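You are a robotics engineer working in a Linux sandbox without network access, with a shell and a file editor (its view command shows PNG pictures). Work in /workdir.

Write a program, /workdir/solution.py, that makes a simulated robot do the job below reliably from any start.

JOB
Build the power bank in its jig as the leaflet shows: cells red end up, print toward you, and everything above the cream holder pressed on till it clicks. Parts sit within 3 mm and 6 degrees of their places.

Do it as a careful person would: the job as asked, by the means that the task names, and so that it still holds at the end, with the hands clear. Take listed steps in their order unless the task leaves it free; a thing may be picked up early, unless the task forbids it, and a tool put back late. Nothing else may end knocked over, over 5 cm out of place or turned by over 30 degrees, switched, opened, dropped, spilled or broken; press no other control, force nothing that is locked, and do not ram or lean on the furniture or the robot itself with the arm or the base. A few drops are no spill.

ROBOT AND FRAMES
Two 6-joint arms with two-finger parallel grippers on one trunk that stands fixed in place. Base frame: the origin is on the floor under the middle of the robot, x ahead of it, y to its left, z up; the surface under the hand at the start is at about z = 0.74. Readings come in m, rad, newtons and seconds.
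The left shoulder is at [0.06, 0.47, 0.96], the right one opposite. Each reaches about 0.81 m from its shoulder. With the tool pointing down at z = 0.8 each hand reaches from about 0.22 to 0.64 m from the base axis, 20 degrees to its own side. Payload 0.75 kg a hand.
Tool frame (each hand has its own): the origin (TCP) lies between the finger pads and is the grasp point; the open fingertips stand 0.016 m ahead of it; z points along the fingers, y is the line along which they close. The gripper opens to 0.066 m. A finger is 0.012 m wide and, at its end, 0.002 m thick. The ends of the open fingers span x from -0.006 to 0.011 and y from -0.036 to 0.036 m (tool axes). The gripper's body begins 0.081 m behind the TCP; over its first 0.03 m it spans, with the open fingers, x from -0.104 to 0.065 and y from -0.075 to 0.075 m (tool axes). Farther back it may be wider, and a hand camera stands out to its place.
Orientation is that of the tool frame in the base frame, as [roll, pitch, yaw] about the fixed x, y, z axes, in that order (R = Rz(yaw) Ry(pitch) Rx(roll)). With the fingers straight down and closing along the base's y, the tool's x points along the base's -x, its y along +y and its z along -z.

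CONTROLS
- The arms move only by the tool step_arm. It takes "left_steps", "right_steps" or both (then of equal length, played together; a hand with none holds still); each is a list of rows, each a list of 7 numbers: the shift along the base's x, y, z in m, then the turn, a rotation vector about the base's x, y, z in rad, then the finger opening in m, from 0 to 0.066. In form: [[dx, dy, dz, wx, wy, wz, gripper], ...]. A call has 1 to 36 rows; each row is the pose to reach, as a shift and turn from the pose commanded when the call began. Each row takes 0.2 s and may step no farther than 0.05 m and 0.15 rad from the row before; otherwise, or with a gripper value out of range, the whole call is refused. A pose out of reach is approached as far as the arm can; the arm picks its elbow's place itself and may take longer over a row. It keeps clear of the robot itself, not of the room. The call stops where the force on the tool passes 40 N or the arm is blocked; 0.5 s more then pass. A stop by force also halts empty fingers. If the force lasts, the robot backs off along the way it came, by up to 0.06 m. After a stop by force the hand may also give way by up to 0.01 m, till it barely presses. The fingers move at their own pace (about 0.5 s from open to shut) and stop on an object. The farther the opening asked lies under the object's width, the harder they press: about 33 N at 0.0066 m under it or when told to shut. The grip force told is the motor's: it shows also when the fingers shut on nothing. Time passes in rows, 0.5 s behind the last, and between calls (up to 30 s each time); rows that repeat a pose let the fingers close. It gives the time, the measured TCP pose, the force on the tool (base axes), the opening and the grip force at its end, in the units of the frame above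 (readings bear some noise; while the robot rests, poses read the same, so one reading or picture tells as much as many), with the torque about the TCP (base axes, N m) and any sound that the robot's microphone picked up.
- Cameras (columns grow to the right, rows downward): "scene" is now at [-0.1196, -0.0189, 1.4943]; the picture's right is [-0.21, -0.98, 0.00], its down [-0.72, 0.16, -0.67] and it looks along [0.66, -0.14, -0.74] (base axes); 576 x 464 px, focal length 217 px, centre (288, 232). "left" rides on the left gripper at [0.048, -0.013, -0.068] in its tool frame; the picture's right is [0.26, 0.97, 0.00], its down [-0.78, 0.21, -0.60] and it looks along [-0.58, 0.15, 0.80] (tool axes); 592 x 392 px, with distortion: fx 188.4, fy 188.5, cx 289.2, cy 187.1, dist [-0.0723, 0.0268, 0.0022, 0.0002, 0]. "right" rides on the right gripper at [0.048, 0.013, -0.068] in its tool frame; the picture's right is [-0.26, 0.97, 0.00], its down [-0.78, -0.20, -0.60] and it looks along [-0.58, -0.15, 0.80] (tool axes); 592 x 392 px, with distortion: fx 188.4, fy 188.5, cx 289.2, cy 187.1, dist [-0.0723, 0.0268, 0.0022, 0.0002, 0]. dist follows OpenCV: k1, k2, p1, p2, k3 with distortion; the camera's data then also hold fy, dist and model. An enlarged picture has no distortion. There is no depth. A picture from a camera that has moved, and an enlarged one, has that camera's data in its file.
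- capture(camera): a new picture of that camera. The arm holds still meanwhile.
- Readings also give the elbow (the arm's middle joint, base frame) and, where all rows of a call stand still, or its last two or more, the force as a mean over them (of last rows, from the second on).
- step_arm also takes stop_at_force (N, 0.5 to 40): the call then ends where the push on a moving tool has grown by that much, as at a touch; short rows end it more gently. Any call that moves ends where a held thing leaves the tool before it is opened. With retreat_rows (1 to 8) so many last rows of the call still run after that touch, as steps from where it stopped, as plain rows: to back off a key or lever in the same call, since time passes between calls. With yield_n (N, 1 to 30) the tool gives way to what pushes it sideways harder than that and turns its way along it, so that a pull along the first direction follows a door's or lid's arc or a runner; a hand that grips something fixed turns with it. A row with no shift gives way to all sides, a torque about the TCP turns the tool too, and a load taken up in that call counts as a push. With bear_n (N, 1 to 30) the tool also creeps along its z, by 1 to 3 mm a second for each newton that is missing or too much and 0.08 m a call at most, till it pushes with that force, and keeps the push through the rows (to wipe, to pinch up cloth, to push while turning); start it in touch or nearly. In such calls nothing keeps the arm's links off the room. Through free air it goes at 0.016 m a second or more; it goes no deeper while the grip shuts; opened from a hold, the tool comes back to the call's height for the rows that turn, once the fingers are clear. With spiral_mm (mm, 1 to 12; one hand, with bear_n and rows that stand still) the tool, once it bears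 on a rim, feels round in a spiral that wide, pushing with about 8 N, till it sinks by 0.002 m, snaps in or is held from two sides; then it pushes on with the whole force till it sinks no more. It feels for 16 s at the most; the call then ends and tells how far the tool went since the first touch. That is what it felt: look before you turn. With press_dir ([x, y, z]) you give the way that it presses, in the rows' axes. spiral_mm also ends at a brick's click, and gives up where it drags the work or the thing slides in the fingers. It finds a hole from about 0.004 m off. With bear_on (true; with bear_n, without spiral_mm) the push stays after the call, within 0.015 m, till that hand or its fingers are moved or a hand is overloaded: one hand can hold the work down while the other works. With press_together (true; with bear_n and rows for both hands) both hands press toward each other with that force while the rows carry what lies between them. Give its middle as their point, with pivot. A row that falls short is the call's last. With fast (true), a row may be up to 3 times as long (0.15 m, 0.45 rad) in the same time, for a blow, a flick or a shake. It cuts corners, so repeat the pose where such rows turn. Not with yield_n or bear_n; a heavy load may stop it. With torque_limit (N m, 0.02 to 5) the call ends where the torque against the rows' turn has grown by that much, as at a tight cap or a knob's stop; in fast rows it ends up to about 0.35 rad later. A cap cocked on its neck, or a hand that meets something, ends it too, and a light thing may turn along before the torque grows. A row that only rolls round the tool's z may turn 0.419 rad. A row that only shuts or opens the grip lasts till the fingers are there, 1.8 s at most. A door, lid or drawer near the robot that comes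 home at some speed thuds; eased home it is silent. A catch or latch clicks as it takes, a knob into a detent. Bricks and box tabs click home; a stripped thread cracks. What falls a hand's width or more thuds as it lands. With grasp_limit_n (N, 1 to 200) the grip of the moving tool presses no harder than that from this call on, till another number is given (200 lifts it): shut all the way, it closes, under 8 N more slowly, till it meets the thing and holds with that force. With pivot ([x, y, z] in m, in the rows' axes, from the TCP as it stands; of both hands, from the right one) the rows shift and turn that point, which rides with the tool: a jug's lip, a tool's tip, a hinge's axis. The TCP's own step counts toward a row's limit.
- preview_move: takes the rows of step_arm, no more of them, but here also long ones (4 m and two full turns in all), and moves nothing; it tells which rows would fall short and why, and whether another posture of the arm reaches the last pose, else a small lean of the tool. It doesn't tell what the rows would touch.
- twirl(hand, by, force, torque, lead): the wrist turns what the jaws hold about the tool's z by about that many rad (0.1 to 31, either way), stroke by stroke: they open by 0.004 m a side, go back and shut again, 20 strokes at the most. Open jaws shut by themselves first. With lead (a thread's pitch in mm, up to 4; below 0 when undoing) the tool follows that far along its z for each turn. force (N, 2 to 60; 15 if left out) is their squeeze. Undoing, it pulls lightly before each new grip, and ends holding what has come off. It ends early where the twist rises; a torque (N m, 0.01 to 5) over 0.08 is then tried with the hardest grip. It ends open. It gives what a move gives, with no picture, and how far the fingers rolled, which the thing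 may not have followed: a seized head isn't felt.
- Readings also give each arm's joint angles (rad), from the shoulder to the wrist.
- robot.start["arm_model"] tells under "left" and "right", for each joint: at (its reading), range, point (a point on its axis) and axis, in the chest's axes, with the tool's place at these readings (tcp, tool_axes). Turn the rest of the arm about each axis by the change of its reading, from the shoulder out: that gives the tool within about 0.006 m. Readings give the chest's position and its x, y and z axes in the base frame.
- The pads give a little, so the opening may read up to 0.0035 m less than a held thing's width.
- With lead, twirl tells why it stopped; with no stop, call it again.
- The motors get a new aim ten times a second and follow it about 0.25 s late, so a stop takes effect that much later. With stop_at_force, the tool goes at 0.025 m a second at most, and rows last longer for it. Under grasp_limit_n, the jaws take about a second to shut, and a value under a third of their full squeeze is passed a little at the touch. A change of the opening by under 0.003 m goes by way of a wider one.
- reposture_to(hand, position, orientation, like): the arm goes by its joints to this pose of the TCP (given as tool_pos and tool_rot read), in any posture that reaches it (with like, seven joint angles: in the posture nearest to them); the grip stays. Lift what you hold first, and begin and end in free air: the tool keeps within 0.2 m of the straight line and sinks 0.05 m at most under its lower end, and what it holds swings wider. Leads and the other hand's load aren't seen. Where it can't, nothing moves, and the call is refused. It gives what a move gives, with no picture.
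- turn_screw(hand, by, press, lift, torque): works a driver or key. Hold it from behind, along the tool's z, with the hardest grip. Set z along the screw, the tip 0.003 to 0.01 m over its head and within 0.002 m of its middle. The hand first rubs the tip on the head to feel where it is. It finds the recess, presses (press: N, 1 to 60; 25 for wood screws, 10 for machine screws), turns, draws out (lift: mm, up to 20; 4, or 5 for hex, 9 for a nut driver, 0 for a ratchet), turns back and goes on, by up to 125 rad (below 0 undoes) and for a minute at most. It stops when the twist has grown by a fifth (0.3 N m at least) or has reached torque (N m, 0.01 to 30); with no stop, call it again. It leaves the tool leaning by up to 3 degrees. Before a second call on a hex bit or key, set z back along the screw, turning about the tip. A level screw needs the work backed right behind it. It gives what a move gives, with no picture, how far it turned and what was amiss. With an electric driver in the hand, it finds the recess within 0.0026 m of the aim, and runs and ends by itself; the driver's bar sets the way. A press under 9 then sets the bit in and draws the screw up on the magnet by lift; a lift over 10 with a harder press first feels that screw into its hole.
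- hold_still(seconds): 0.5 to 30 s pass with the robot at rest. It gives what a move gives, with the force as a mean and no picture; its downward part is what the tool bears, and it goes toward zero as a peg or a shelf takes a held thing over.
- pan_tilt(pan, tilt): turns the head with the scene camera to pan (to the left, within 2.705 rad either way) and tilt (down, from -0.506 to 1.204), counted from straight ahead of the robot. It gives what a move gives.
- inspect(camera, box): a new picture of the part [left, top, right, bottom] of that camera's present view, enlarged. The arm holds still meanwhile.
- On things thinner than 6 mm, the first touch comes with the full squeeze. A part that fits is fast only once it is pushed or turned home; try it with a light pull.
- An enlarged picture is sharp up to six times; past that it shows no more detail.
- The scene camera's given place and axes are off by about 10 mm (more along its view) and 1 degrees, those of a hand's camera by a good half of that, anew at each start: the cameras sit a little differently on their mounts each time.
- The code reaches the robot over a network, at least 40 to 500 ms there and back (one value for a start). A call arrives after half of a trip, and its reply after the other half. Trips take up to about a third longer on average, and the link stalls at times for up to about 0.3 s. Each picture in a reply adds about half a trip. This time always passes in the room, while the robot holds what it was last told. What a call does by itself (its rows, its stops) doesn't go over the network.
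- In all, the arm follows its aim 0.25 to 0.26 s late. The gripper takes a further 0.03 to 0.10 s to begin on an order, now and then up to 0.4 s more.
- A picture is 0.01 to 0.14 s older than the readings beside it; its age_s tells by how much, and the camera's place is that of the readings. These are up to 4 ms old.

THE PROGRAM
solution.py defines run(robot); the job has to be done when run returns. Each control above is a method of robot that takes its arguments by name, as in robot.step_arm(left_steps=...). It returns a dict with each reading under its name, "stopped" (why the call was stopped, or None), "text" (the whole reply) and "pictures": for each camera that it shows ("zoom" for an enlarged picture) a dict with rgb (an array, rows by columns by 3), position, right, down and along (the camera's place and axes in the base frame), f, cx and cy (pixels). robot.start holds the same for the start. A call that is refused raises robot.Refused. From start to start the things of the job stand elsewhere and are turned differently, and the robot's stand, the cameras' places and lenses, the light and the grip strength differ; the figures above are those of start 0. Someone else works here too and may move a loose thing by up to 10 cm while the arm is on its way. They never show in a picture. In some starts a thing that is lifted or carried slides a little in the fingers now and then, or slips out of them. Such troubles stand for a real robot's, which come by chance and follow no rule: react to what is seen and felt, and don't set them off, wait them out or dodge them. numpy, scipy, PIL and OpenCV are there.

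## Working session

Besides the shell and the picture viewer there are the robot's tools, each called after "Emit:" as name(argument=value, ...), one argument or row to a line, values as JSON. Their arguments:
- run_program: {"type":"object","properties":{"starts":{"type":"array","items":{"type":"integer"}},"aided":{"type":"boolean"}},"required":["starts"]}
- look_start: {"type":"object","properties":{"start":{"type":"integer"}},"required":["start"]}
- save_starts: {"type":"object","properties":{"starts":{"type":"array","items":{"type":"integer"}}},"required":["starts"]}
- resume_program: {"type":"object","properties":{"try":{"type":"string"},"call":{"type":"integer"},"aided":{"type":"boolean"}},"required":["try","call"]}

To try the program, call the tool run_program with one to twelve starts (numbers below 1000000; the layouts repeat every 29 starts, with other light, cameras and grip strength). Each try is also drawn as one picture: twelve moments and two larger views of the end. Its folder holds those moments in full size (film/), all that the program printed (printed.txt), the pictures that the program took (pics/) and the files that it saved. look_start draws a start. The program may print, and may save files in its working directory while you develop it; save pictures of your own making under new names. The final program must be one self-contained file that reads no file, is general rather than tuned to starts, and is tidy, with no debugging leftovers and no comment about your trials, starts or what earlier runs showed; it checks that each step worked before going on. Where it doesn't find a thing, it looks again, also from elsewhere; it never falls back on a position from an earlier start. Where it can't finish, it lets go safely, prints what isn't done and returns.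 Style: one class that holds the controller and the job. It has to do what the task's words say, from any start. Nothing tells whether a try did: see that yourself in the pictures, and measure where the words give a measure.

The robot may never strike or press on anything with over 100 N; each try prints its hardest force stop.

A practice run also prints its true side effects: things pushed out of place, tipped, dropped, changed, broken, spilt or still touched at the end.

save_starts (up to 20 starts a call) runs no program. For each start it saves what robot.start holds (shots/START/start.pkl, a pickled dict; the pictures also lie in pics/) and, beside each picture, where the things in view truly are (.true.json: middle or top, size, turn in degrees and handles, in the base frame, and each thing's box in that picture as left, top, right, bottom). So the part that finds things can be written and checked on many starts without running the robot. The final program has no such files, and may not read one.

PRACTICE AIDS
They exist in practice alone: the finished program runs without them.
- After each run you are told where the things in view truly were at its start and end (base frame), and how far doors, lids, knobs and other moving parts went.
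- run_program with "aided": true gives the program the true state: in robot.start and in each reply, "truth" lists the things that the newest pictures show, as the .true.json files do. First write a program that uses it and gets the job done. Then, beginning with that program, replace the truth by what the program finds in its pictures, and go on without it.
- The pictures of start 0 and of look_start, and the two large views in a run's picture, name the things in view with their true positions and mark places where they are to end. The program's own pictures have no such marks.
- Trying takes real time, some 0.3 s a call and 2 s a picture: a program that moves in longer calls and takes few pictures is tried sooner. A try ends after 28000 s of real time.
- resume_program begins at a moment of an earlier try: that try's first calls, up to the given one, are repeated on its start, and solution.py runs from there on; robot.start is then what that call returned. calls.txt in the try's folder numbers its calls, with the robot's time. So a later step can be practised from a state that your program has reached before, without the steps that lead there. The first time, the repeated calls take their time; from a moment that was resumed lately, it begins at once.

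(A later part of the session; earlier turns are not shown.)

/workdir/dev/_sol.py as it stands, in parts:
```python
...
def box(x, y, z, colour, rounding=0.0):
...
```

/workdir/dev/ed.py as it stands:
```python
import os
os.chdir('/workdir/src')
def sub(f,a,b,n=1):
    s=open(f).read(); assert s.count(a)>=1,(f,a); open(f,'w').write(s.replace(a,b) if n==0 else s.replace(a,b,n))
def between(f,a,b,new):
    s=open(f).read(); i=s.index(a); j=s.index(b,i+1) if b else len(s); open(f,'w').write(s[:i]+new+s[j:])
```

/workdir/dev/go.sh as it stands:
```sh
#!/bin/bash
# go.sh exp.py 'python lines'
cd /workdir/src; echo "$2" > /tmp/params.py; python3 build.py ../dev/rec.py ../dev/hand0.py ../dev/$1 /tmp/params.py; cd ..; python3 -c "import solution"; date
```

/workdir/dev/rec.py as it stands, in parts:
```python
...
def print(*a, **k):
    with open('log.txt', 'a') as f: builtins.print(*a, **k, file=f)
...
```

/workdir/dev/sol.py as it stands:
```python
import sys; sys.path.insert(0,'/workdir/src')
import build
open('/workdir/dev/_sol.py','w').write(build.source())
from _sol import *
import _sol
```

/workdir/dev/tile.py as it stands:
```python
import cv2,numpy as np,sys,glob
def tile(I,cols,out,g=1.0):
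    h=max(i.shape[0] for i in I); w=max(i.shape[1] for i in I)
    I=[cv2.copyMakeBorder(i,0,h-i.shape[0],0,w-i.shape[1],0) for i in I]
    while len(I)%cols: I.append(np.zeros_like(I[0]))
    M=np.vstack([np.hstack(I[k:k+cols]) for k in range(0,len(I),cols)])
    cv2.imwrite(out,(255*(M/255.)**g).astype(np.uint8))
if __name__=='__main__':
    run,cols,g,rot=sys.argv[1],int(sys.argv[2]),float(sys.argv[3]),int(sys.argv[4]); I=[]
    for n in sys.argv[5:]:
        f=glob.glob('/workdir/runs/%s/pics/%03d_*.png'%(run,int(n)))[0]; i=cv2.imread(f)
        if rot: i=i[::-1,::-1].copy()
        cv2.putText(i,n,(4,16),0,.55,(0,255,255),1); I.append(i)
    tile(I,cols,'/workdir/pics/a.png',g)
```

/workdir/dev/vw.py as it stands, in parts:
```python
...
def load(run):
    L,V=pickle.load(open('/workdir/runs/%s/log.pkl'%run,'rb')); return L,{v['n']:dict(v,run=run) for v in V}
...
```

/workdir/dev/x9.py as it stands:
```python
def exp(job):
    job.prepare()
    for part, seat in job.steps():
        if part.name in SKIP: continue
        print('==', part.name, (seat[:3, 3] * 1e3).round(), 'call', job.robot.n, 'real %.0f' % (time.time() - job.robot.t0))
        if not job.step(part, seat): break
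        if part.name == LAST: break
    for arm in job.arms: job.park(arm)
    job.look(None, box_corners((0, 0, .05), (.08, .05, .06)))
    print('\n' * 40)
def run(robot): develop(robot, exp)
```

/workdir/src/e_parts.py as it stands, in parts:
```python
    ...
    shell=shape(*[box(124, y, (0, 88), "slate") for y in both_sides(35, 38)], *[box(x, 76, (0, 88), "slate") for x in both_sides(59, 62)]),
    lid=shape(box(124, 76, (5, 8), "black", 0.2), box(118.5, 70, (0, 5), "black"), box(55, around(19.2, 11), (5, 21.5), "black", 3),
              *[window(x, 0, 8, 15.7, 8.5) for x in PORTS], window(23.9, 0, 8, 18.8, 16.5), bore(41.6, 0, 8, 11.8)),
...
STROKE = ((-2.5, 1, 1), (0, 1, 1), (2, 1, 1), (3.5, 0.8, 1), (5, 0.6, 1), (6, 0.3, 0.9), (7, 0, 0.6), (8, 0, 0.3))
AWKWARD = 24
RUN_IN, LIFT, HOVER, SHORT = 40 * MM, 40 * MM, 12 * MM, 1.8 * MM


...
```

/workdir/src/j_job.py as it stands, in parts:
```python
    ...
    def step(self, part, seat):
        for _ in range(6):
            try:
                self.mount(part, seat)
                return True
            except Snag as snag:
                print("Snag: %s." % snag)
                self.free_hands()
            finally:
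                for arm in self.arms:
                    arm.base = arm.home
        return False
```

```bash
cd /workdir/dev; cat ideal.py rec.py hand0.py; cat /tmp/s2.py; cat lk.py
```

```text
"""ideal.py [-v] starts... : the planner on surveyed layouts with a perfect robot"""
from sv import *
import _sol, time, traceback, os, builtins
VERB='-v' in sys.argv
if not VERB: _sol.print=lambda *a,**k:None
def layout(s):
    runs=[r for r in ('029_start%d'%s,'028_start%d'%s) if os.path.exists('/workdir/runs/'+r)]
    job=job_from(runs[0]+'/final.pkl'); S=to_station(runs[0])
    if s==3: job.things=[t for t in job.things if np.linalg.norm(t.pose[:2,3]-[.312,-.087])>.02]+[mk(PLUG,257,112,-8,20)]
    if s==11: job.things.append(mk(PLUG,205,-115,0,40))
    for t in job.things:
        if t.part is CELL and t.pose[2,2]<-.9: t.pose=pose(at=np.r_[t.pose[:2,3],0])
    for o in truths(runs[0]):
        part=KIND[NAMES[o['name']]]; c=carry(S,np.array(o['centre']))
        if not any(t.part is part and np.linalg.norm(carry(t.pose,part.middle)-c)<.02 for t in job.things):
            R=turn(Z*(o['yaw']+90)*DEG)@turn(X*o['tilt']*DEG); job.things.append(Record(part=part,pose=pose(R,c-R@part.middle),mishaps=0,seated=False,faced=True))
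    for t in job.things:
        t.faced=True
        if t.part is SHELL and t.pose[2,2]>.999: t.pose=shifted(t.pose,Z*((ground(carry(t.pose,t.part.points))-carry(t.pose,t.part.points)[:,2]).max()))
    return job
def mk(part,x,y,z,yaw): return Record(part=part,pose=pose(turn(Z*yaw*DEG),np.array([x,y,z])*MM),mishaps=0,seated=False,faced=True)
_sol.locate=lambda body,start,pic,cover,tries=0: Record(pose=start,seems=start,match=1.0,seen=99,cover=cover)
class Bot:
    n=0
    class Refused(Exception): pass
class Ideal(PowerBankBuilder):
    def lead(self,arm,joints,ways): return np.zeros(6)
    def trace(self,*a): pass
    def moved(self,arm,j):
        self.robot.n+=1; arm.joints=arm.aim=np.array(j)
        if arm.held:
            arm.held.pose=self.tool(arm)@inverse(arm.grasp)
        return {'stopped':None,arm.name+'_force':0}
    def play(self,arm,aims,width=None):
        if width is not None: arm.width=width; arm.opening=max(width,self.pending if width==0 else 0)
        return self.moved(arm,aims[-1])
    def swing(self,arm,joints,splits=2): self.moved(arm,joints)
    def look(self,arm,points=None):
        self.robot.n+=1; return Record(hands=[],pose=EYE,blockers=None)
    def face(self,*a): pass
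    def survey(self,part):
        for a in self.arms: self.park(a)
        self.robot.n+=3; return []
    def examine(self,thing,scene): self.robot.n+=4
    def grasp(self,arm,thing,pick,*a):
        self.pending=pick.width; self.acts.append(('T' if self.other(arm).held else 'P')+arm.name[0]+('' if thing.part is self.now else '('+thing.part.name+')')+('%.0f'%pick.cost if pick.cost>12 else '')+('~%.0f'%(np.linalg.norm(offset(pick.aim,pick.grasp)[3:])/DEG) if not np.allclose(pick.aim,pick.grasp) else ''))
        try: return super().grasp(arm,thing,pick,*a)
        finally: self.pending=0
    def set_down(self,arm,goal,*a):
        self.acts.append('R'+('' if arm.held.part is self.now else '('+arm.held.part.name+')')); return super().set_down(arm,goal,*a)
    def insert(self,arm,goal,seat):
        c=self.seat_costs(arm,arm.held.part,seat,arm.grasp[None],np.array([arm.grip_width]),self.obstacles())[1].min()
        self.acts.append('I%.0f'%c); thing=arm.held; super().insert(arm,goal,seat); thing.pose=seat
    def rake(self,thing,stroke):
        self.acts.append('RAKE%s%.0f'%(stroke.arm.name[0],stroke.cost)); super().rake(thing,stroke)
        a,b=carry(stroke.first,PAD),carry(stroke.last,PAD); c=carry(thing.pose,thing.part.middle); d=(b-a)*(1-.015/np.linalg.norm(b-a)); h=a+.015*unit(b-a)
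        if thing.part.size[0]>.05 and np.linalg.norm((h-c)[:2])>.015:
            tail=c-unit((h-c)*[1,1,0])*.03; ang=np.arctan2(*(h+d-tail)[1::-1])-np.arctan2(*(h-tail)[1::-1]); R=turn(Z*ang)
            thing.pose=shifted(pose(R,h-R@h),d)@thing.pose
        else: thing.pose=shifted(thing.pose,d)
        self.things.append(thing)
    def press(self,*a):
        super().press(*a[:2],3); self.latched=True
    def inspect_seat(self,*a): self.robot.n+=1; return 0
def evaluate(s,only=None):
    job=layout(s); job.__class__=Ideal; job.robot=Bot(); job.latched=False; job.pending=0; out=[]; t0=time.time()
    for part,seat in job.steps():
        job.acts=[]; job.now=part
        if only and part.name not in only: ok=False
        else:
            if VERB: print('==',part.name)
            n=len(out); 
            for _ in range(3):
                try: job.mount(part,seat); ok=True; break
                except Snag as e:
                    ok=False
                    if 'drawn' not in str(e): job.acts.append('!!%s!!'%e); break
            out.append(part.name[:2]+':'+''.join(a+',' for a in job.acts)[:-1])
        if not ok:
            t=next((a.held for a in job.arms if a.held),None) or min(job.loose(part),key=lambda t:-t.pose[0,3])
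            for a in job.arms: a.held=None; job.moved(a,PARKED); a.base=a.home
            t.pose=seat; t.seated=True
    print(s,'calls',job.robot.n,'cpu %.0f'%(time.time()-t0),' '.join(out),flush=True)
if __name__=='__main__':
    only=[a for a in sys.argv[1:] if a in KIND]
    for s in [int(a) for a in sys.argv[1:] if a.isdigit()] or range(19): evaluate(s,only)
# ---- development recorder (never part of the final file)
import pickle, time, traceback, os, copy
np.set_printoptions(linewidth=220, suppress=True, precision=3)
import builtins
LOG = []
def print(*a, **k):
    with open('log.txt', 'a') as f: builtins.print(*a, **k, file=f)
def tell(*a):
    print(*a); builtins.print(*a)
KIND = {p.name: p for p in PARTS}
class Recorder:
    def __init__(s, robot):
        s.r = robot; s.start = robot.start; s.Refused = robot.Refused; s.log = []; s.n = 0; s.npic = 0; s.job = None; s.t0 = time.time(); s.views = []
    def __getattr__(s, name):
        def f(**kw):
            try: r = getattr(s.r, name)(**kw)
            except s.Refused as e:
                s.log.append(dict(call=name, kw=kw, n=s.n, refused=str(e))); print('REFUSED', name, str(e)[:40 if name == 'reposture_to' else 200]); raise
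            s.n += 1
            e = {k: v for k, v in r.items() if k != 'pictures'}; e.update(call=name, kw=kw, n=s.n); s.log.append(e); s.last = r
            for k in r:
                if 'sound' in k or 'heard' in k: print('  SOUND', s.n, k, r[k])
            if r.get('stopped'): print('  STOPPED', s.n, r['stopped'])
            return r
        return f
def save_view(job, pic, arm):
    n = job.robot.n
    cv2.imwrite('v%04d.png' % n, pic.rgb[..., ::-1])
    job.robot.views.append(dict(n=n, f=pic.f, centre=pic.centre, pose=pic.pose.copy(), blockers=pic.blockers, arm=arm.name if arm else None,
        tools={a.name: job.tool(a) for a in job.arms}, openings={a.name: a.opening for a in job.arms}))
    pic.n = n
def checkpoint(job, name=None):
    state = {k: v for k, v in job.__dict__.items() if k != 'robot'}
    for t in job.things: t.part = t.part.name
    pickle.dump(state, open('state_%04d.pkl' % job.robot.n, 'wb'))
    for t in job.things: t.part = KIND[t.part]
    if name != 'quiet': print('checkpoint', job.robot.n, name or '', 'real %.0f s' % (time.time() - job.robot.t0))
def restore(job, path):
    job.__dict__.update(pickle.load(open(path, 'rb'))); job.robot.n = int(path[-8:-4])
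    for t in job.things: t.part = KIND[t.part]
    job.note(job.robot.start)
class Dev(PowerBankBuilder):
    def trace(self, tag, found, before, frame=None, at=None):
        after = frame if found is None else found.pose
        step = offset(before, after)
        if at is not None:
            step[:3] = carry(after, at) - at
        if found is None:
            step[:3] = carry(after, PAD) - carry(before, PAD)
        elif frame is not None:
            step = (step.reshape(2, 3) @ frame[:3, :3]).ravel()
        print("   %d %s" % (self.robot.n, tag), "" if found is None else "%.2f/%d" % (found.match, found.seen), (step[:3] * 1e3).round(1), (step[3:] * 1e3).round(),
              "" if found is None else "sd %s %s" % ((np.sqrt(np.diag(found.cover))[:3] * 1e3).round(1), (np.sqrt(np.diag(found.cover))[3:] * 1e3).round()))
    def look(self, arm, points=None):
        pic = super().look(arm, points); save_view(self, pic, arm); checkpoint(self, 'quiet'); return pic
def develop(robot, f, cls=None):
    R = Recorder(robot); job = (cls or Dev)(R)
    try: f(job)
    except Exception as e: tell('EXC', repr(e)[:300], ' <- '.join('%s:%d' % (fr.name, fr.lineno) for fr in traceback.extract_tb(e.__traceback__)[::-1][:8]))
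    finally: pickle.dump((R.log, R.views), open('log.pkl', 'wb')); tell('calls', R.n, 'pics', len(R.views), 'real %.0f s' % (time.time() - R.t0), 'cpu %.0f' % time.process_time())
def tl(az, tilt, roll=0):
    """tool rotation: z tilted from straight down toward azimuth az (station frame); roll 0 = camera on the inner side"""
    return turn(Z * az * DEG) @ turn(Y * (180 - tilt) * DEG) @ turn(Z * roll * DEG)
def at_pad(rot, p): return pose(rot, np.array(p) * MM - rot @ PAD)
def goto(job, arm, T):
    S = job.postures(arm, T); S = S[leeway(S) > 0.02]
    if not len(S): raise Snag('no ik %s' % T[:3, 3])
    job.swing(arm, S[np.abs(S - arm.joints).sum(1).argmin()])
def miss(job, arm, T): return ((carry(job.tool(arm), PAD) - carry(T, PAD)) * 1e3).round(2), (offset(T, job.tool(arm))[3:] * 1e3).round(0)
def new_thing(part, m): return Record(part=part, pose=m, mishaps=0, seated=False)
def rough0(job):
    def at(part, x, y, z, yaw, rest=UPRIGHT):
        m = pose(turn(Z * np.pi / 2), (-0.065, -0.6225, -0.748)) @ pose(turn(Z * yaw * DEG), (x, y, z)) @ rest
        return new_thing(part, m @ pose(at=-part.middle))
    T = [at(CELL, *c, 0) for c in ((.448,.295,.7805),(.448,.243,.7805),(.448,.191,.7805),(.374,.163,.7725),(.546,.315,.7805),(.513,.243,.7805),(.513,.191,.7805),(.513,.139,.7805))]
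    T += [at(HOLDER,.653,.305,.762,123), at(RAIL,.599,.088,.7605,-146), at(RAIL,.41,.046,.754,97,ON_FRONT), at(BOARD,.5,.022,.7605,-90), at(DISPLAY,.501,-.138,.756,88),
          at(SHELL,.594,-.244,.792,44), at(LID,.376,-.318,.755,83), at(BUTTON,.453,-.2,.755,0), at(PLUG,.575,-.335,.758,0), at(PLUG,.535,.07,.758,0), at(PLUG,.33,-.17,.7445,0,ON_FRONT)]
    return T
import sys; sys.argv=sys.argv[:1]
from ideal import *
def setup(s,name):
    job=layout(s); job.__class__=Ideal; job.robot=Bot(); part=KIND[name]; names=[p.name for p in PARTS]
    for p in PARTS[:names.index(name)]:
        for t,seat in zip(job.loose(p),p.seats): t.pose=seat; t.seated=True
    return job,part
for s,name,xy in ((1,'plug',(342,158)),(3,'rail',(75,93)),(12,'button',(279,119)),(9,'display',(-172,83)),(9,'lid',None)):
    job,part=setup(s,name); t=min(job.loose(part),key=lambda t:np.linalg.norm(t.pose[:2,3]*1e3-(xy or 0)))
    print(s,name,t.pose[:3,3]*1e3,t.pose[:3,0],t.pose[:3,2],'low',carry(t.pose,part.points)[:,2].min()*1e3,[a.base[:3,3] for a in job.arms])
    ch=job.chart(t,part.seats[0]); print('  chart',ch.values.min(1),np.isfinite(ch.values).sum(1),'pick',job.best_pick(t,ch.values).cost,'raw',job.best_pick(t,0*np.nan_to_num(ch.values,posinf=0)).cost,'rake',job.best_rake(t).cost)
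    for arm in job.arms:
        tools=(t.pose@part.turns[:,None]@part.grasps).reshape(-1,4,4); w=np.tile(part.widths,len(part.turns))
        r=job.reach_costs(arm,tools@pose(at=-RUN_IN*Z),tools,shifted(tools,LIFT*Z)).min(-1); ok=np.isfinite(r)
        if ok.any():
            sol=job.obstacles(t); local=SKIN[:,:3]+np.multiply.outer(np.multiply.outer(w[ok]+4.4*MM,SWAY),Y); P=carry(tools[ok],local); d=distances(P,sol)-SKIN[:,3]
            for i in np.argsort(-d.min(1))[:4]: print('    ',arm.name,'reach %.1f'%r[ok][i],'gap %.1f'%(d[i].min()*1e3),'at',P[i,d[i].argmin()]*1e3,'skin',SKIN[d[i].argmin()]*1e3,'z',tools[ok][i,:3,2],'y',tools[ok][i,:3,1])
"""lk.py run cols scale n n n : views with the believed things drawn in"""
from vw import *
import os
run,cols,sc=sys.argv[1],int(sys.argv[2]),float(sys.argv[3]); L,V=load(run); ims=[]; ns=sorted(V)
for a in sys.argv[4:]:
    plain=a.endswith('p'); n=int(a.rstrip('p')); n=min(ns,key=lambda k:abs(k-n)); p=view(V[n]); nxt=[k for k in ns if k>n]
    job=job_from('%s/state_%04d.pkl'%(run,n))
    im=draw(p,*([] if plain else [(t.part.shape,t.pose) for t in job.things]),gamma=.75,scale=sc); cv2.putText(im,'%d %s'%(n,V[n]['arm']),(4,16),0,.55,(0,255,255),1); ims.append(im)
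tile(ims,cols,'/workdir/pics/a.png')
```

```bash
cd /workdir; python3 - <<'E'
import json,glob
for s in (0,4,5,6):
    f=sorted(glob.glob('shots/%d/pics/*scene*.true.json'%s))[0]
    d=json.load(open(f))
    d=d if isinstance(d,list) else d.get('things',d)
    for o in d:
        if any(k in o['name'] for k in ('lid','shell','button','plug','base')): print(s,{k:v for k,v in o.items() if k!='box'})
E
ls runs | tail -20; ls runs/031_start4 | head -30; tail -60 runs/031_start4/log.txt | cut -c1-220
```

```text
0 {'name': 'grey case shell', 'centre': [0.594, -0.244, 0.792], 'size': [0.124, 0.076, 0.088], 'yaw': 44.0, 'tilt': 0, 'foot_top_z': [0.748, 0.836]}
0 {'name': 'black case lid', 'centre': [0.376, -0.318, 0.755], 'size': [0.124, 0.076, 0.022], 'yaw': 83.0, 'tilt': 6, 'foot_top_z': [0.739, 0.771]}
0 {'name': 'orange button cap', 'centre': [0.453, -0.2, 0.755], 'size': [0.01, 0.01, 0.014], 'yaw': -141.0, 'tilt': 0, 'foot_top_z': [0.748, 0.762]}
4 {'name': 'grey case shell', 'centre': [0.583, -0.23, 0.792], 'size': [0.124, 0.076, 0.088], 'yaw': -77.0, 'tilt': 0, 'foot_top_z': [0.748, 0.836]}
4 {'name': 'black case lid', 'centre': [0.495, -0.388, 0.759], 'size': [0.124, 0.076, 0.022], 'yaw': -46.0, 'tilt': 0, 'foot_top_z': [0.748, 0.77]}
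4 {'name': 'white dust plug', 'centre': [0.524, -0.113, 0.758], 'size': [0.016, 0.009, 0.02], 'yaw': -32.0, 'tilt': 0, 'foot_top_z': [0.748, 0.768]}
5 {'name': 'grey case shell', 'centre': [0.556, -0.252, 0.792], 'size': [0.124, 0.076, 0.088], 'yaw': -1.0, 'tilt': 0, 'foot_top_z': [0.748, 0.836]}
5 {'name': 'black case lid', 'centre': [0.671, -0.427, 0.759], 'size': [0.124, 0.076, 0.022], 'yaw': -10.0, 'tilt': 0, 'foot_top_z': [0.748, 0.77]}
5 {'name': 'orange button cap', 'centre': [0.337, -0.078, 0.747], 'size': [0.01, 0.01, 0.014], 'yaw': 68.0, 'tilt': 0, 'foot_top_z': [0.74, 0.754]}
6 {'name': 'grey case shell', 'centre': [0.636, -0.186, 0.792], 'size': [0.124, 0.076, 0.088], 'yaw': -173.0, 'tilt': 0, 'foot_top_z': [0.748, 0.836]}
6 {'name': 'black case lid', 'centre': [0.49, -0.493, 0.757], 'size': [0.124, 0.076, 0.022], 'yaw': -62.0, 'tilt': 5, 'foot_top_z': [0.739, 0.774]}
6 {'name': 'orange button cap', 'centre': [0.302, -0.177, 0.747], 'size': [0.01, 0.01, 0.014], 'yaw': 102.0, 'tilt': 0, 'foot_top_z': [0.74, 0.754]}
028_start6
028_start7
028_start8
028_start9
029_start10
029_start11
029_start12
029_start13
029_start14
029_start15
029_start16
029_start17
029_start18
029_start2
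029_start4
029_start8
030_start10
030_start4
031_start10
031_start4
calls.txt
film
film.png
log.pkl
log.txt
pics
printed.txt
solution.py
state_0003.pkl
state_0004.pkl
state_0006.pkl
state_0008.pkl
state_0010.pkl
state_0012.pkl
state_0014.pkl
state_0016.pkl
state_0018.pkl
state_0020.pkl
state_0022.pkl
state_0024.pkl
state_0027.pkl
state_0029.pkl
state_0031.pkl
state_0033.pkl
state_0035.pkl
state_0037.pkl
state_0039.pkl
state_0041.pkl
state_0043.pkl
state_0045.pkl
   peck 4 [ 0.  -0.2] 1.7 [-2.8 -1.1 63.5] [ 3.  -0.6 62. ] [11. 15. -2.] [4.1, 1.1, 6.6]
   peck 5 [-0.5  1. ] 0.5 [-2.   1.  64.1] [ 1.6  3.5 61.7] [10. 12.  3.] [-11.7, -6.0, 4.7]
   617 stack right 0.19/301 [-0.7 -2.5 -0.1] [ 3. -1.  1.] sd [0.6 0.4 1. ] [5. 5. 4.]
   617   thing 0.76/149 [1.3 0.2 0.1] [  2. -15.  -2.] sd [0.7 0.7 0.7] [5. 5. 5.]
   618 stack left 0.10/243 [1.2 1.3 1.5] [-1.  1.  0.] sd [0.6 0.5 0.7] [5. 4. 5.]
   618   thing 0.66/186 [0.7 0.4 0.3] [ 4. -5.  1.] sd [0.6 0.6 0.6] [3. 4. 4.]
   peck 6 [0. 0.] 0.6 [-1.8 -0.4 65. ] [ 1.5  0.5 62.1] [10. 10. -1.] [-7.0, -4.1, 6.3]
   peck 7 [-0.5  1. ] 0.4 [-2.1  0.8 65.3] [ 4.5  1.6 62.1] [12. 18. -5.] [6.8, 1.5, 6.3]
   peck 8 [-0.5  1. ] 0.4 [-2.5  0.9 64.4] [ 1.9  2.8 62.2] [10. 12.  1.] [2.4, -0.5, 6.1]
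   633 stack right 0.20/310 [-2.3 -1.3  0.6] [ 2. -3.  2.] sd [0.6 0.5 1.1] [5. 5. 5.]
   633   thing 0.75/149 [ 1.5 -0.3 -0.2] [ -5. -19.   1.] sd [0.7 0.7 0.7] [5. 5. 5.]
   634 stack left 0.13/287 [-0.7  2.   0.7] [-1. -0. -1.] sd [0.6 0.5 0.6] [5. 4. 5.]
   634   thing 0.68/188 [0.7 0.4 0.2] [ 3. -6.  1.] sd [0.6 0.6 0.6] [3. 4. 4.]
   peck 9 [ 0.5 -0.5] 0.6 [-1.7 -0.2 64.9] [ 3.4  0.7 62.3] [12. 13. -0.] [-9.6, -5.1, 6.2]
   peck 10 [ 0.  -1.8] 0.9 [-2.4 -1.8 64.2] [ 4.3 -0.3 62. ] [12. 19. -4.] [7.4, 1.2, 7.7]
   peck 11 [-0.5  1. ] 0.8 [-2.7  1.3 65.9] [ 2.9  2.7 62. ] [ 9. 15.  4.] [-12.3, -7.4, 5.4]
Snag: the shell does not enter its seat.
   654 down  [-2.6  1.1  1.3] [-4. 11. -4.] 









































calls 660 pics 137 real 1162 s cpu 74
```

```bash
cd /workdir; sed -n '/== shell/,$p' runs/031_start4/log.txt | head -70 | cut -c1-200; grep -n "^==" runs/031_start4/log.txt; cat dev/vw.py dev/crop.py
```

```text
== shell [0. 0. 4.] call 219 real 353
   examined shell 1.02 [-0.5 -0.3  0.3  1.1  1.5 -1.1] tilt 1
   contrast 0.714
  chart [0.7 4.1]
  pick right 1.4 [ -1.414 -36.7    77.586] 0.0026000000000000003
   233 far 0.65/157 [-3. -1. -2.] [-12.  -8.  -6.] sd [0.2 0.2 0.3] [2. 3. 2.]
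   235 near 0.57/154 [ 0.2 -0.   0.4] [ 0.  4. -1.] sd [0.2 0.1 0.2] [2. 3. 2.]
   238 at  [ 0.3 -1.  -0.1] [-1.  1.  2.] 
   opening 2.3 for 2.6
   241 in hand 0.76/148 [ 1.4 -0.4 -3. ] [ 3.  4. -2.] sd [0.2 0.2 0.2] [2. 3. 2.]
  move right seat 1.4
   246 stack right 0.52/301 [-0.8 -0.8 -0.7] [-0. -1.  1.] sd [0.4 0.4 0.8] [4. 5. 4.]
   246   thing 0.73/149 [ 0.3 -0.4 -0.3] [-4. -3.  2.] sd [0.3 0.3 0.6] [4. 5. 4.]
   peck 0 [0. 0.] 1.4 [-1.8 -1.  63.4] [-2.9 -0.6 45.1] [-12.  -4.  -1.] [-5.0, -2.1, -0.6]
   253 stack right 0.63/433 [ 0.6 -0.2  0. ] [-3. -0.  2.] sd [0.4 0.4 0.6] [4. 4. 3.]
   253   thing 0.72/120 [ 0.8  0.9 -0.3] [10. -4.  2.] sd [0.3 0.4 0.5] [5. 5. 4.]
   peck 0 [0. 0.] 2.4 [-3.3 -0.3 19.3] [ 1.5 -0.8 17.8] [ 5.  7. -0.] [-13.5, -6.4, 5.6]
   260 stack right 0.63/430 [-0.2 -0.3  1.1] [-1. -1. -2.] sd [0.4 0.3 0.5] [4. 4. 3.]
   260   thing 0.65/118 [0.4 2.  0.3] [20.  1.  2.] sd [0.4 0.5 0.5] [7. 5. 3.]
   peck 1 [0.  0.2] 0.5 [-2.  -0.  23.2] [ 1.5  0.2 15.7] [ 8.  6. -2.] [-5.7, -3.1, 3.6]
   sunk [ 6.1  1.4 15.8] [15. 19.  4.] [-15.9, -10.6, 10.0]
   268 stack right 0.69/520 [-0.8  0.6  0.3] [-1.  2. -4.] sd [0.4 0.3 0.5] [3. 4. 3.]
   268   thing 0.61/123 [-0.5  2.4 12. ] [-23. -16. -10.] sd [0.4 0.4 0.5] [5. 4. 3.]
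   seated 0.61 [ -0.5   2.4  15.  -23.5 -16.3  -9.6]
  SOUND 271 heard pop
  STOPPED 271 stopped (right hand): the held thing left the tool; the commanded pose is now the measured one
   press tilt 25 roll 0 touch [-2.3  2.3  8.1]
    F 3 [-1.2 -0.7  3.3] [11.4, 10.2, -1.7]
    F 6 [ 2.5 -4.5 -3.7] [0.1, 0.9, -1.4]
    F 9 [ 4.1 -5.9 -4.6] [3.3, 2.7, -0.1]
    F 12 [  7.4 -10.6 -12.9] [-6.9, -5.4, -1.2]
   284 stack right 0.24/589 [ 0.5 -0.7 -0.6] [ 1. -0.  0.] sd [0.4 0.5 0.5] [5. 4. 4.]
   284   thing 0.18/220 [ 0.  -0.5 -5.5] [88. -9. -6.] sd [0.6 0.6 1.2] [ 8. 10. 11.]
   seated 0.18 [0. 0. 3. 0. 0. 0.]
   285 stack left 0.30/469 [-1.2  2.1  0.5] [-4. -1.  0.] sd [0.9 0.7 0.6] [4. 4. 4.]
   285   thing 0.21/374 [-0.3  0.2 -2. ] [ -4.  19. -20.] sd [0.6 0.6 1.3] [7. 7. 8.]
   seated 0.21 [0. 0. 3. 0. 0. 0.]
Snag: the shell is not in its seat.
   gone rail 0.53
   gone shell 0.25
     scene slate 0.57 [-133.   14.   10.] 0.97 shell
     scene slate 0.42 [-130.  -58.   10.] 0.95 shell
     scene slate 0.33 [-136.   86.   10.] 0.95 shell
     scene red 0.19 [ -68. -124.   10.] 1.28 rail
   doubt shell 0.97 [-141.  -56.    3.] shell 1.07
   examined shell 1.15 [ 0.5 -1.1  1.7  1.9  0.1  1. ] tilt 11
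   contrast 0.013
  chart [0.7 4.1]
  pick left 4.7 [-60.7    -1.     77.268] 0.0026000000000000003
   300 far 0.76/194 [-0.5 -0.9  0.2] [ 8. -7.  6.] sd [0.2 0.1 0.3] [2. 2. 2.]
   302 near 0.74/160 [-0.2 -0.2 -0.1] [ 4.  3. -1.] sd [0.1 0.1 0.2] [2. 2. 2.]
   305 at  [-0.9 -0.5  0.1] [-6.  1.  3.] 
   opening 2.4 for 2.6
   308 in hand 0.83/126 [-1.4 -0.  -0.5] [ 4. -2. -7.] sd [0.1 0.1 0.3] [2. 2. 2.]
  move left rest 4.4
   313 down  [ 0.1  0.  -1.3] [ 0. -2.  0.] 
  pick right 1.4 [ -1.414 -36.7    77.586] 0.0026000000000000003
   319 far 0.80/157 [ 1.1 -1.4 -0.5] [-9. -3.  6.] sd [0.2 0.2 0.3] [2. 2. 1.]
   321 near 0.78/154 [-0.2 -0.1  0.1] [-1.  1. -2.] sd [0.2 0.1 0.2] [2. 2. 1.]
   325 at  [ 0.5 -0.3  0.2] [ 3. -0.  1.] 
   opening 2.3 for 2.6
   328 in hand 0.78/150 [-0.  -0.9  0.5] [4. 1. 2.] sd [0.2 0.1 0.2] [2. 2. 1.]
  move right seat 1.3
   333 stack right 0.30/343 [ 0.8 -3.3 -0.5] [3. 1. 2.] sd [0.5 0.4 1. ] [4. 5. 4.]
   333   thing 0.75/150 [ 0.1 -0.3 -0.2] [-3.  1. -0.] sd [0.7 0.7 0.7] [5. 5. 5.]
   peck 0 [0. 0.] 0.9 [-1.5  0.5 64.2] [ 4.3  0.8 63.9] [11. 23. -7.] [3.4, -0.7, 8.4]
   339 stack right 0.27/296 [-0.6 -2.  -0.3] [ 3. -1.  1.] sd [0.5 0.5 1. ] [5. 5. 5.]
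   339   thing 0.74/149 [1.3 0.2 0.1] [  3. -12.  -4.] sd [0.7 0.7 0.7] [5. 5. 5.]
   peck 1 [ 0.  -0.2] 1.2 [-2.4 -0.8 63.1] [ 1.8 -0.5 62. ] [8. 9. 1.] [-11.7, -6.7, 4.7]
   peck 2 [0. 0.] 0.6 [-1.5 -0.1 63.6] [ 2.6  0.5 61.8] [10. 11. -2.] [-6.8, -4.2, 5.1]
4:== holder [ 0.  0. 56.] call 46 real 62
63:== board [ 0.  0. 66.] call 107 real 161
101:== display [24.  0. 75.] call 188 real 307
120:== shell [0. 0. 4.] call 219 real 353
from sol import *
import pickle
from tile import tile
np.set_printoptions(linewidth=220,suppress=True,precision=2)
KIND={p.name:p for p in PARTS}
def load(run):
    L,V=pickle.load(open('/workdir/runs/%s/log.pkl'%run,'rb')); return L,{v['n']:dict(v,run=run) for v in V}
def view(v):
    rgb=cv2.imread('/workdir/runs/%s/v%04d.png'%(v['run'],v['n']))[...,::-1]; m=v['pose']
    p=picture(dict(rgb=rgb,f=v['f'],cx=v['centre'][0],cy=v['centre'][1],right=m[:3,0],down=m[:3,1],along=m[:3,2],position=m[:3,3])); p.blockers=v['blockers']; return p
def draw(pic,*bodies,gamma=1.0,scale=1):
    im=(255*(pic.rgb[...,::-1]/255.)**gamma).astype(np.uint8); im=cv2.resize(im,None,fx=scale,fy=scale,interpolation=cv2.INTER_CUBIC)
    cols=[(0,255,255),(255,0,255),(0,255,0),(255,255,0),(0,128,255)]
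    for k,(b,m) in enumerate(bodies):
        o=outline(b,m,pic)
        for p,n in zip(o.pixels,o.normals):
            t=np.array([n[1],-n[0]])*1.5; p=(p+.5)*scale-.5
            cv2.line(im,tuple(((p-t)*16).astype(int)),tuple(((p+t)*16).astype(int)),cols[k%5],1,cv2.LINE_AA,4)
    return im
def job_from(path):
    job=PowerBankBuilder.__new__(PowerBankBuilder); job.__dict__.update(pickle.load(open('/workdir/runs/'+path,'rb')))
    for t in job.things: t.part=KIND[t.part]
    return job
def full_view(run,V,n):
    """a stored picture as look() gave it, and the job at that time"""
    job=job_from('%s/state_%04d.pkl'%(run,n)); p=view(V[n]); arm=next((a for a in job.arms if a.name==V[n]['arm']),None)
    p.hands=[b for a in job.arms for b in job.arm_solids(a)[:1 if a is arm else 3]]; p.name=V[n]['arm'] or 'scene'; p.n=n
    return p,job
"""crop.py cols size  run:x,y[,z] ... : crops of all views about a station point"""
from vw import *
cols,half=int(sys.argv[1]),float(sys.argv[2])*MM; ims=[]
for a in sys.argv[3:]:
    run,xy=a.split(':'); pt=np.array(([float(v) for v in xy.split(',')]+[5])[:3])*MM; L,V=load(run); c=[]
    for n,v in V.items():
        if n<46: continue
        loc=carry(inverse(v['pose']),pt)
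        if loc[2]<.02: continue
        px=v['centre']+v['f']*loc[:2]/loc[2]
        if (px>10).all() and (px<2*v['centre']*0+[566,382]).all(): c.append((v['f']/loc[2]*(1 if v['arm'] else .8),n,px))
    for res,n,px in sorted(c,key=lambda t:-t[0])[:cols]:
        im=cv2.imread('/workdir/runs/%s/v%04d.png'%(run,n)); r=half*res/(1 if V[n]['arm'] else .8); s=110/r
        o=cv2.warpAffine(im,np.array([[s,0,110-s*px[0]],[0,s,110-s*px[1]]]),(220,220),flags=cv2.INTER_CUBIC)
        cv2.putText(o,'%s %d %s'%(run[4:],n,(V[n]['arm'] or 's')[0]),(2,12),0,.4,(0,255,255),1); ims.append(o)
    ims+=[np.zeros((220,220,3),np.uint8)]*(-len(ims)%cols)
tile(ims,cols*2,'/workdir/pics/a.png')
```

View /workdir/runs/031_start4/film.png

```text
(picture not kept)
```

```bash
cd /workdir/dev; cat > /tmp/e.py <<'E'
from ed import *
sub('e_parts.py','box(118.5, 70, (0, 5), "black")','box(117, 69, (0, 5), "black")')
sub('j_job.py','for _ in range(6):','for _ in range(TRIES):')
sub('e_parts.py','AWKWARD = 24\n','AWKWARD = 24\nTRIES = 6\n')
E
./py /tmp/e.py; ./go.sh x9.py "SKIP=('cell','rail'); LAST=None; TRIES=2"
```

```text
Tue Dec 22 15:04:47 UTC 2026
```

Emit:
run_program(
  starts=[4,6],
)

```text
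start 4: the program ran to its end; ended at 126 s after 65 calls; force stops 0; side effects: none; picture: runs/032_start4/film.png
truly, at the start (base frame, m): teal battery cell middle [0.458, 0.326, 0.78], turned -139.0 degrees; teal battery cell middle [0.448, 0.243, 0.78], turned 130.0 degrees; teal battery cell middle [0.448, 0.191, 0.78], turned 170.0 degrees; teal battery cell middle [0.332, 0.131, 0.772], turned 120.0 degrees; teal battery cell middle [0.546, 0.315, 0.78], turned -75.0 degrees; teal battery cell middle [0.701, 0.275, 0.78], turned 11.0 degrees; teal battery cell middle [0.513, 0.191, 0.78], turned -30.0 degrees; teal battery cell middle [0.559, 0.136, 0.78], turned -28.0 degrees; cream cell holder middle [0.608, 0.27, 0.763], turned -90.0 degrees; red contact rail middle [0.511, 0.002, 0.754], turned 75.0 degrees; red contact rail middle [0.549, -0.014, 0.754], turned 90.0 degrees; green charge board middle [0.364, -0.071, 0.752], turned -98.0 degrees; white charge display middle [0.35, -0.263, 0.748], turned -1.0 degrees; grey case shell middle [0.583, -0.23, 0.792], turned -77.0 degrees; black case lid middle [0.495, -0.388, 0.759], turned -46.0 degrees; white dust plug middle [0.524, -0.113, 0.758], turned -32.0 degrees
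truly, at the end (base frame, m): teal battery cell middle [0.458, 0.326, 0.78], turned -139.0 degrees; teal battery cell middle [0.448, 0.243, 0.78], turned 130.0 degrees; teal battery cell middle [0.448, 0.191, 0.78], turned 170.0 degrees; teal battery cell middle [0.332, 0.131, 0.772], turned 120.0 degrees; teal battery cell middle [0.546, 0.315, 0.78], turned -75.0 degrees; teal battery cell middle [0.701, 0.275, 0.78], turned 11.0 degrees; teal battery cell middle [0.513, 0.191, 0.78], turned -30.0 degrees; teal battery cell middle [0.559, 0.136, 0.78], turned -28.0 degrees; cream cell holder middle [0.608, 0.27, 0.763], turned -90.0 degrees; red contact rail middle [0.511, 0.002, 0.754], turned 75.0 degrees; red contact rail middle [0.549, -0.014, 0.754], turned 90.0 degrees; green charge board middle [0.364, -0.071, 0.752], turned -98.0 degrees; white charge display middle [0.35, -0.263, 0.748], turned -1.0 degrees; grey case shell middle [0.583, -0.23, 0.792], turned -77.0 degrees; black case lid middle [0.495, -0.388, 0.759], turned -46.0 degrees; orange button cap middle [0.554, -0.501, 0.747], turned -145.0 degrees
EXC AttributeError("'types.SimpleNamespace' object has no attribute 'part'") clear_up:1920 <- survey:1966 <- mount:2010 <- step:2040 <- exp:2138 <- develop:2108
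calls 65 pics 33 real 106 s cpu 28

start 6: the program ran to its end; ended at 949 s after 660 calls; force stops 0; side effects: none; picture: runs/032_start6/film.png
truly, at the start (base frame, m): teal battery cell middle [0.582, 0.378, 0.772], turned 7.0 degrees; teal battery cell middle [0.448, 0.243, 0.78], turned 130.0 degrees; teal battery cell middle [0.448, 0.191, 0.78], turned 170.0 degrees; teal battery cell middle [0.329, 0.13, 0.772], turned -180.0 degrees; teal battery cell middle [0.694, 0.284, 0.78], turned 103.0 degrees; teal battery cell middle [0.513, 0.243, 0.78], turned -70.0 degrees; teal battery cell middle [0.513, 0.191, 0.78], turned -30.0 degrees; teal battery cell middle [0.556, 0.123, 0.78], turned -125.0 degrees; cream cell holder middle [0.608, 0.27, 0.763], turned -90.0 degrees; red contact rail middle [0.509, -0.099, 0.754], turned -68.0 degrees; red contact rail middle [0.616, 0.032, 0.754], turned 9.0 degrees; green charge board middle [0.375, 0.034, 0.752], turned 101.0 degrees; white charge display middle [0.517, -0.23, 0.756], turned -14.0 degrees; grey case shell middle [0.636, -0.186, 0.792], turned -173.0 degrees; black case lid middle [0.49, -0.493, 0.757], turned -62.0 degrees; orange button cap middle [0.302, -0.177, 0.747], turned 102.0 degrees
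truly, at the end (base frame, m): teal battery cell middle [0.582, 0.378, 0.772], turned 7.0 degrees; teal battery cell middle [0.448, 0.243, 0.78], turned 130.0 degrees; teal battery cell middle [0.448, 0.191, 0.78], turned 170.0 degrees; teal battery cell middle [0.329, 0.13, 0.772], turned -180.0 degrees; teal battery cell middle [0.694, 0.284, 0.78], turned 103.0 degrees; teal battery cell middle [0.513, 0.243, 0.78], turned -70.0 degrees; teal battery cell middle [0.513, 0.191, 0.78], turned -30.0 degrees; teal battery cell middle [0.556, 0.123, 0.78], turned -125.0 degrees; cream cell holder middle [0.622, -0.052, 0.815], turned 92.0 degrees; red contact rail middle [0.509, -0.099, 0.754], turned -68.0 degrees; red contact rail middle [0.616, 0.032, 0.754], turned 9.0 degrees; green charge board middle [0.622, -0.053, 0.829], turned -87.0 degrees; white charge display middle [0.623, -0.077, 0.833], turned -88.0 degrees; grey case shell middle [0.622, -0.052, 0.799], turned -88.0 degrees; black case lid middle [0.623, -0.053, 0.849], turned -88.0 degrees; orange button cap middle [0.624, -0.095, 0.842], turned -5.0 degrees
calls 650 pics 151 real 866 s cpu 97
```

```bash
cd /workdir; ls runs | tail -2; sed -n '/== shell/,$p' runs/032_start4/log.txt | grep -v '^$' | cut -c1-170
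```

```text
032_start4
032_start6
```

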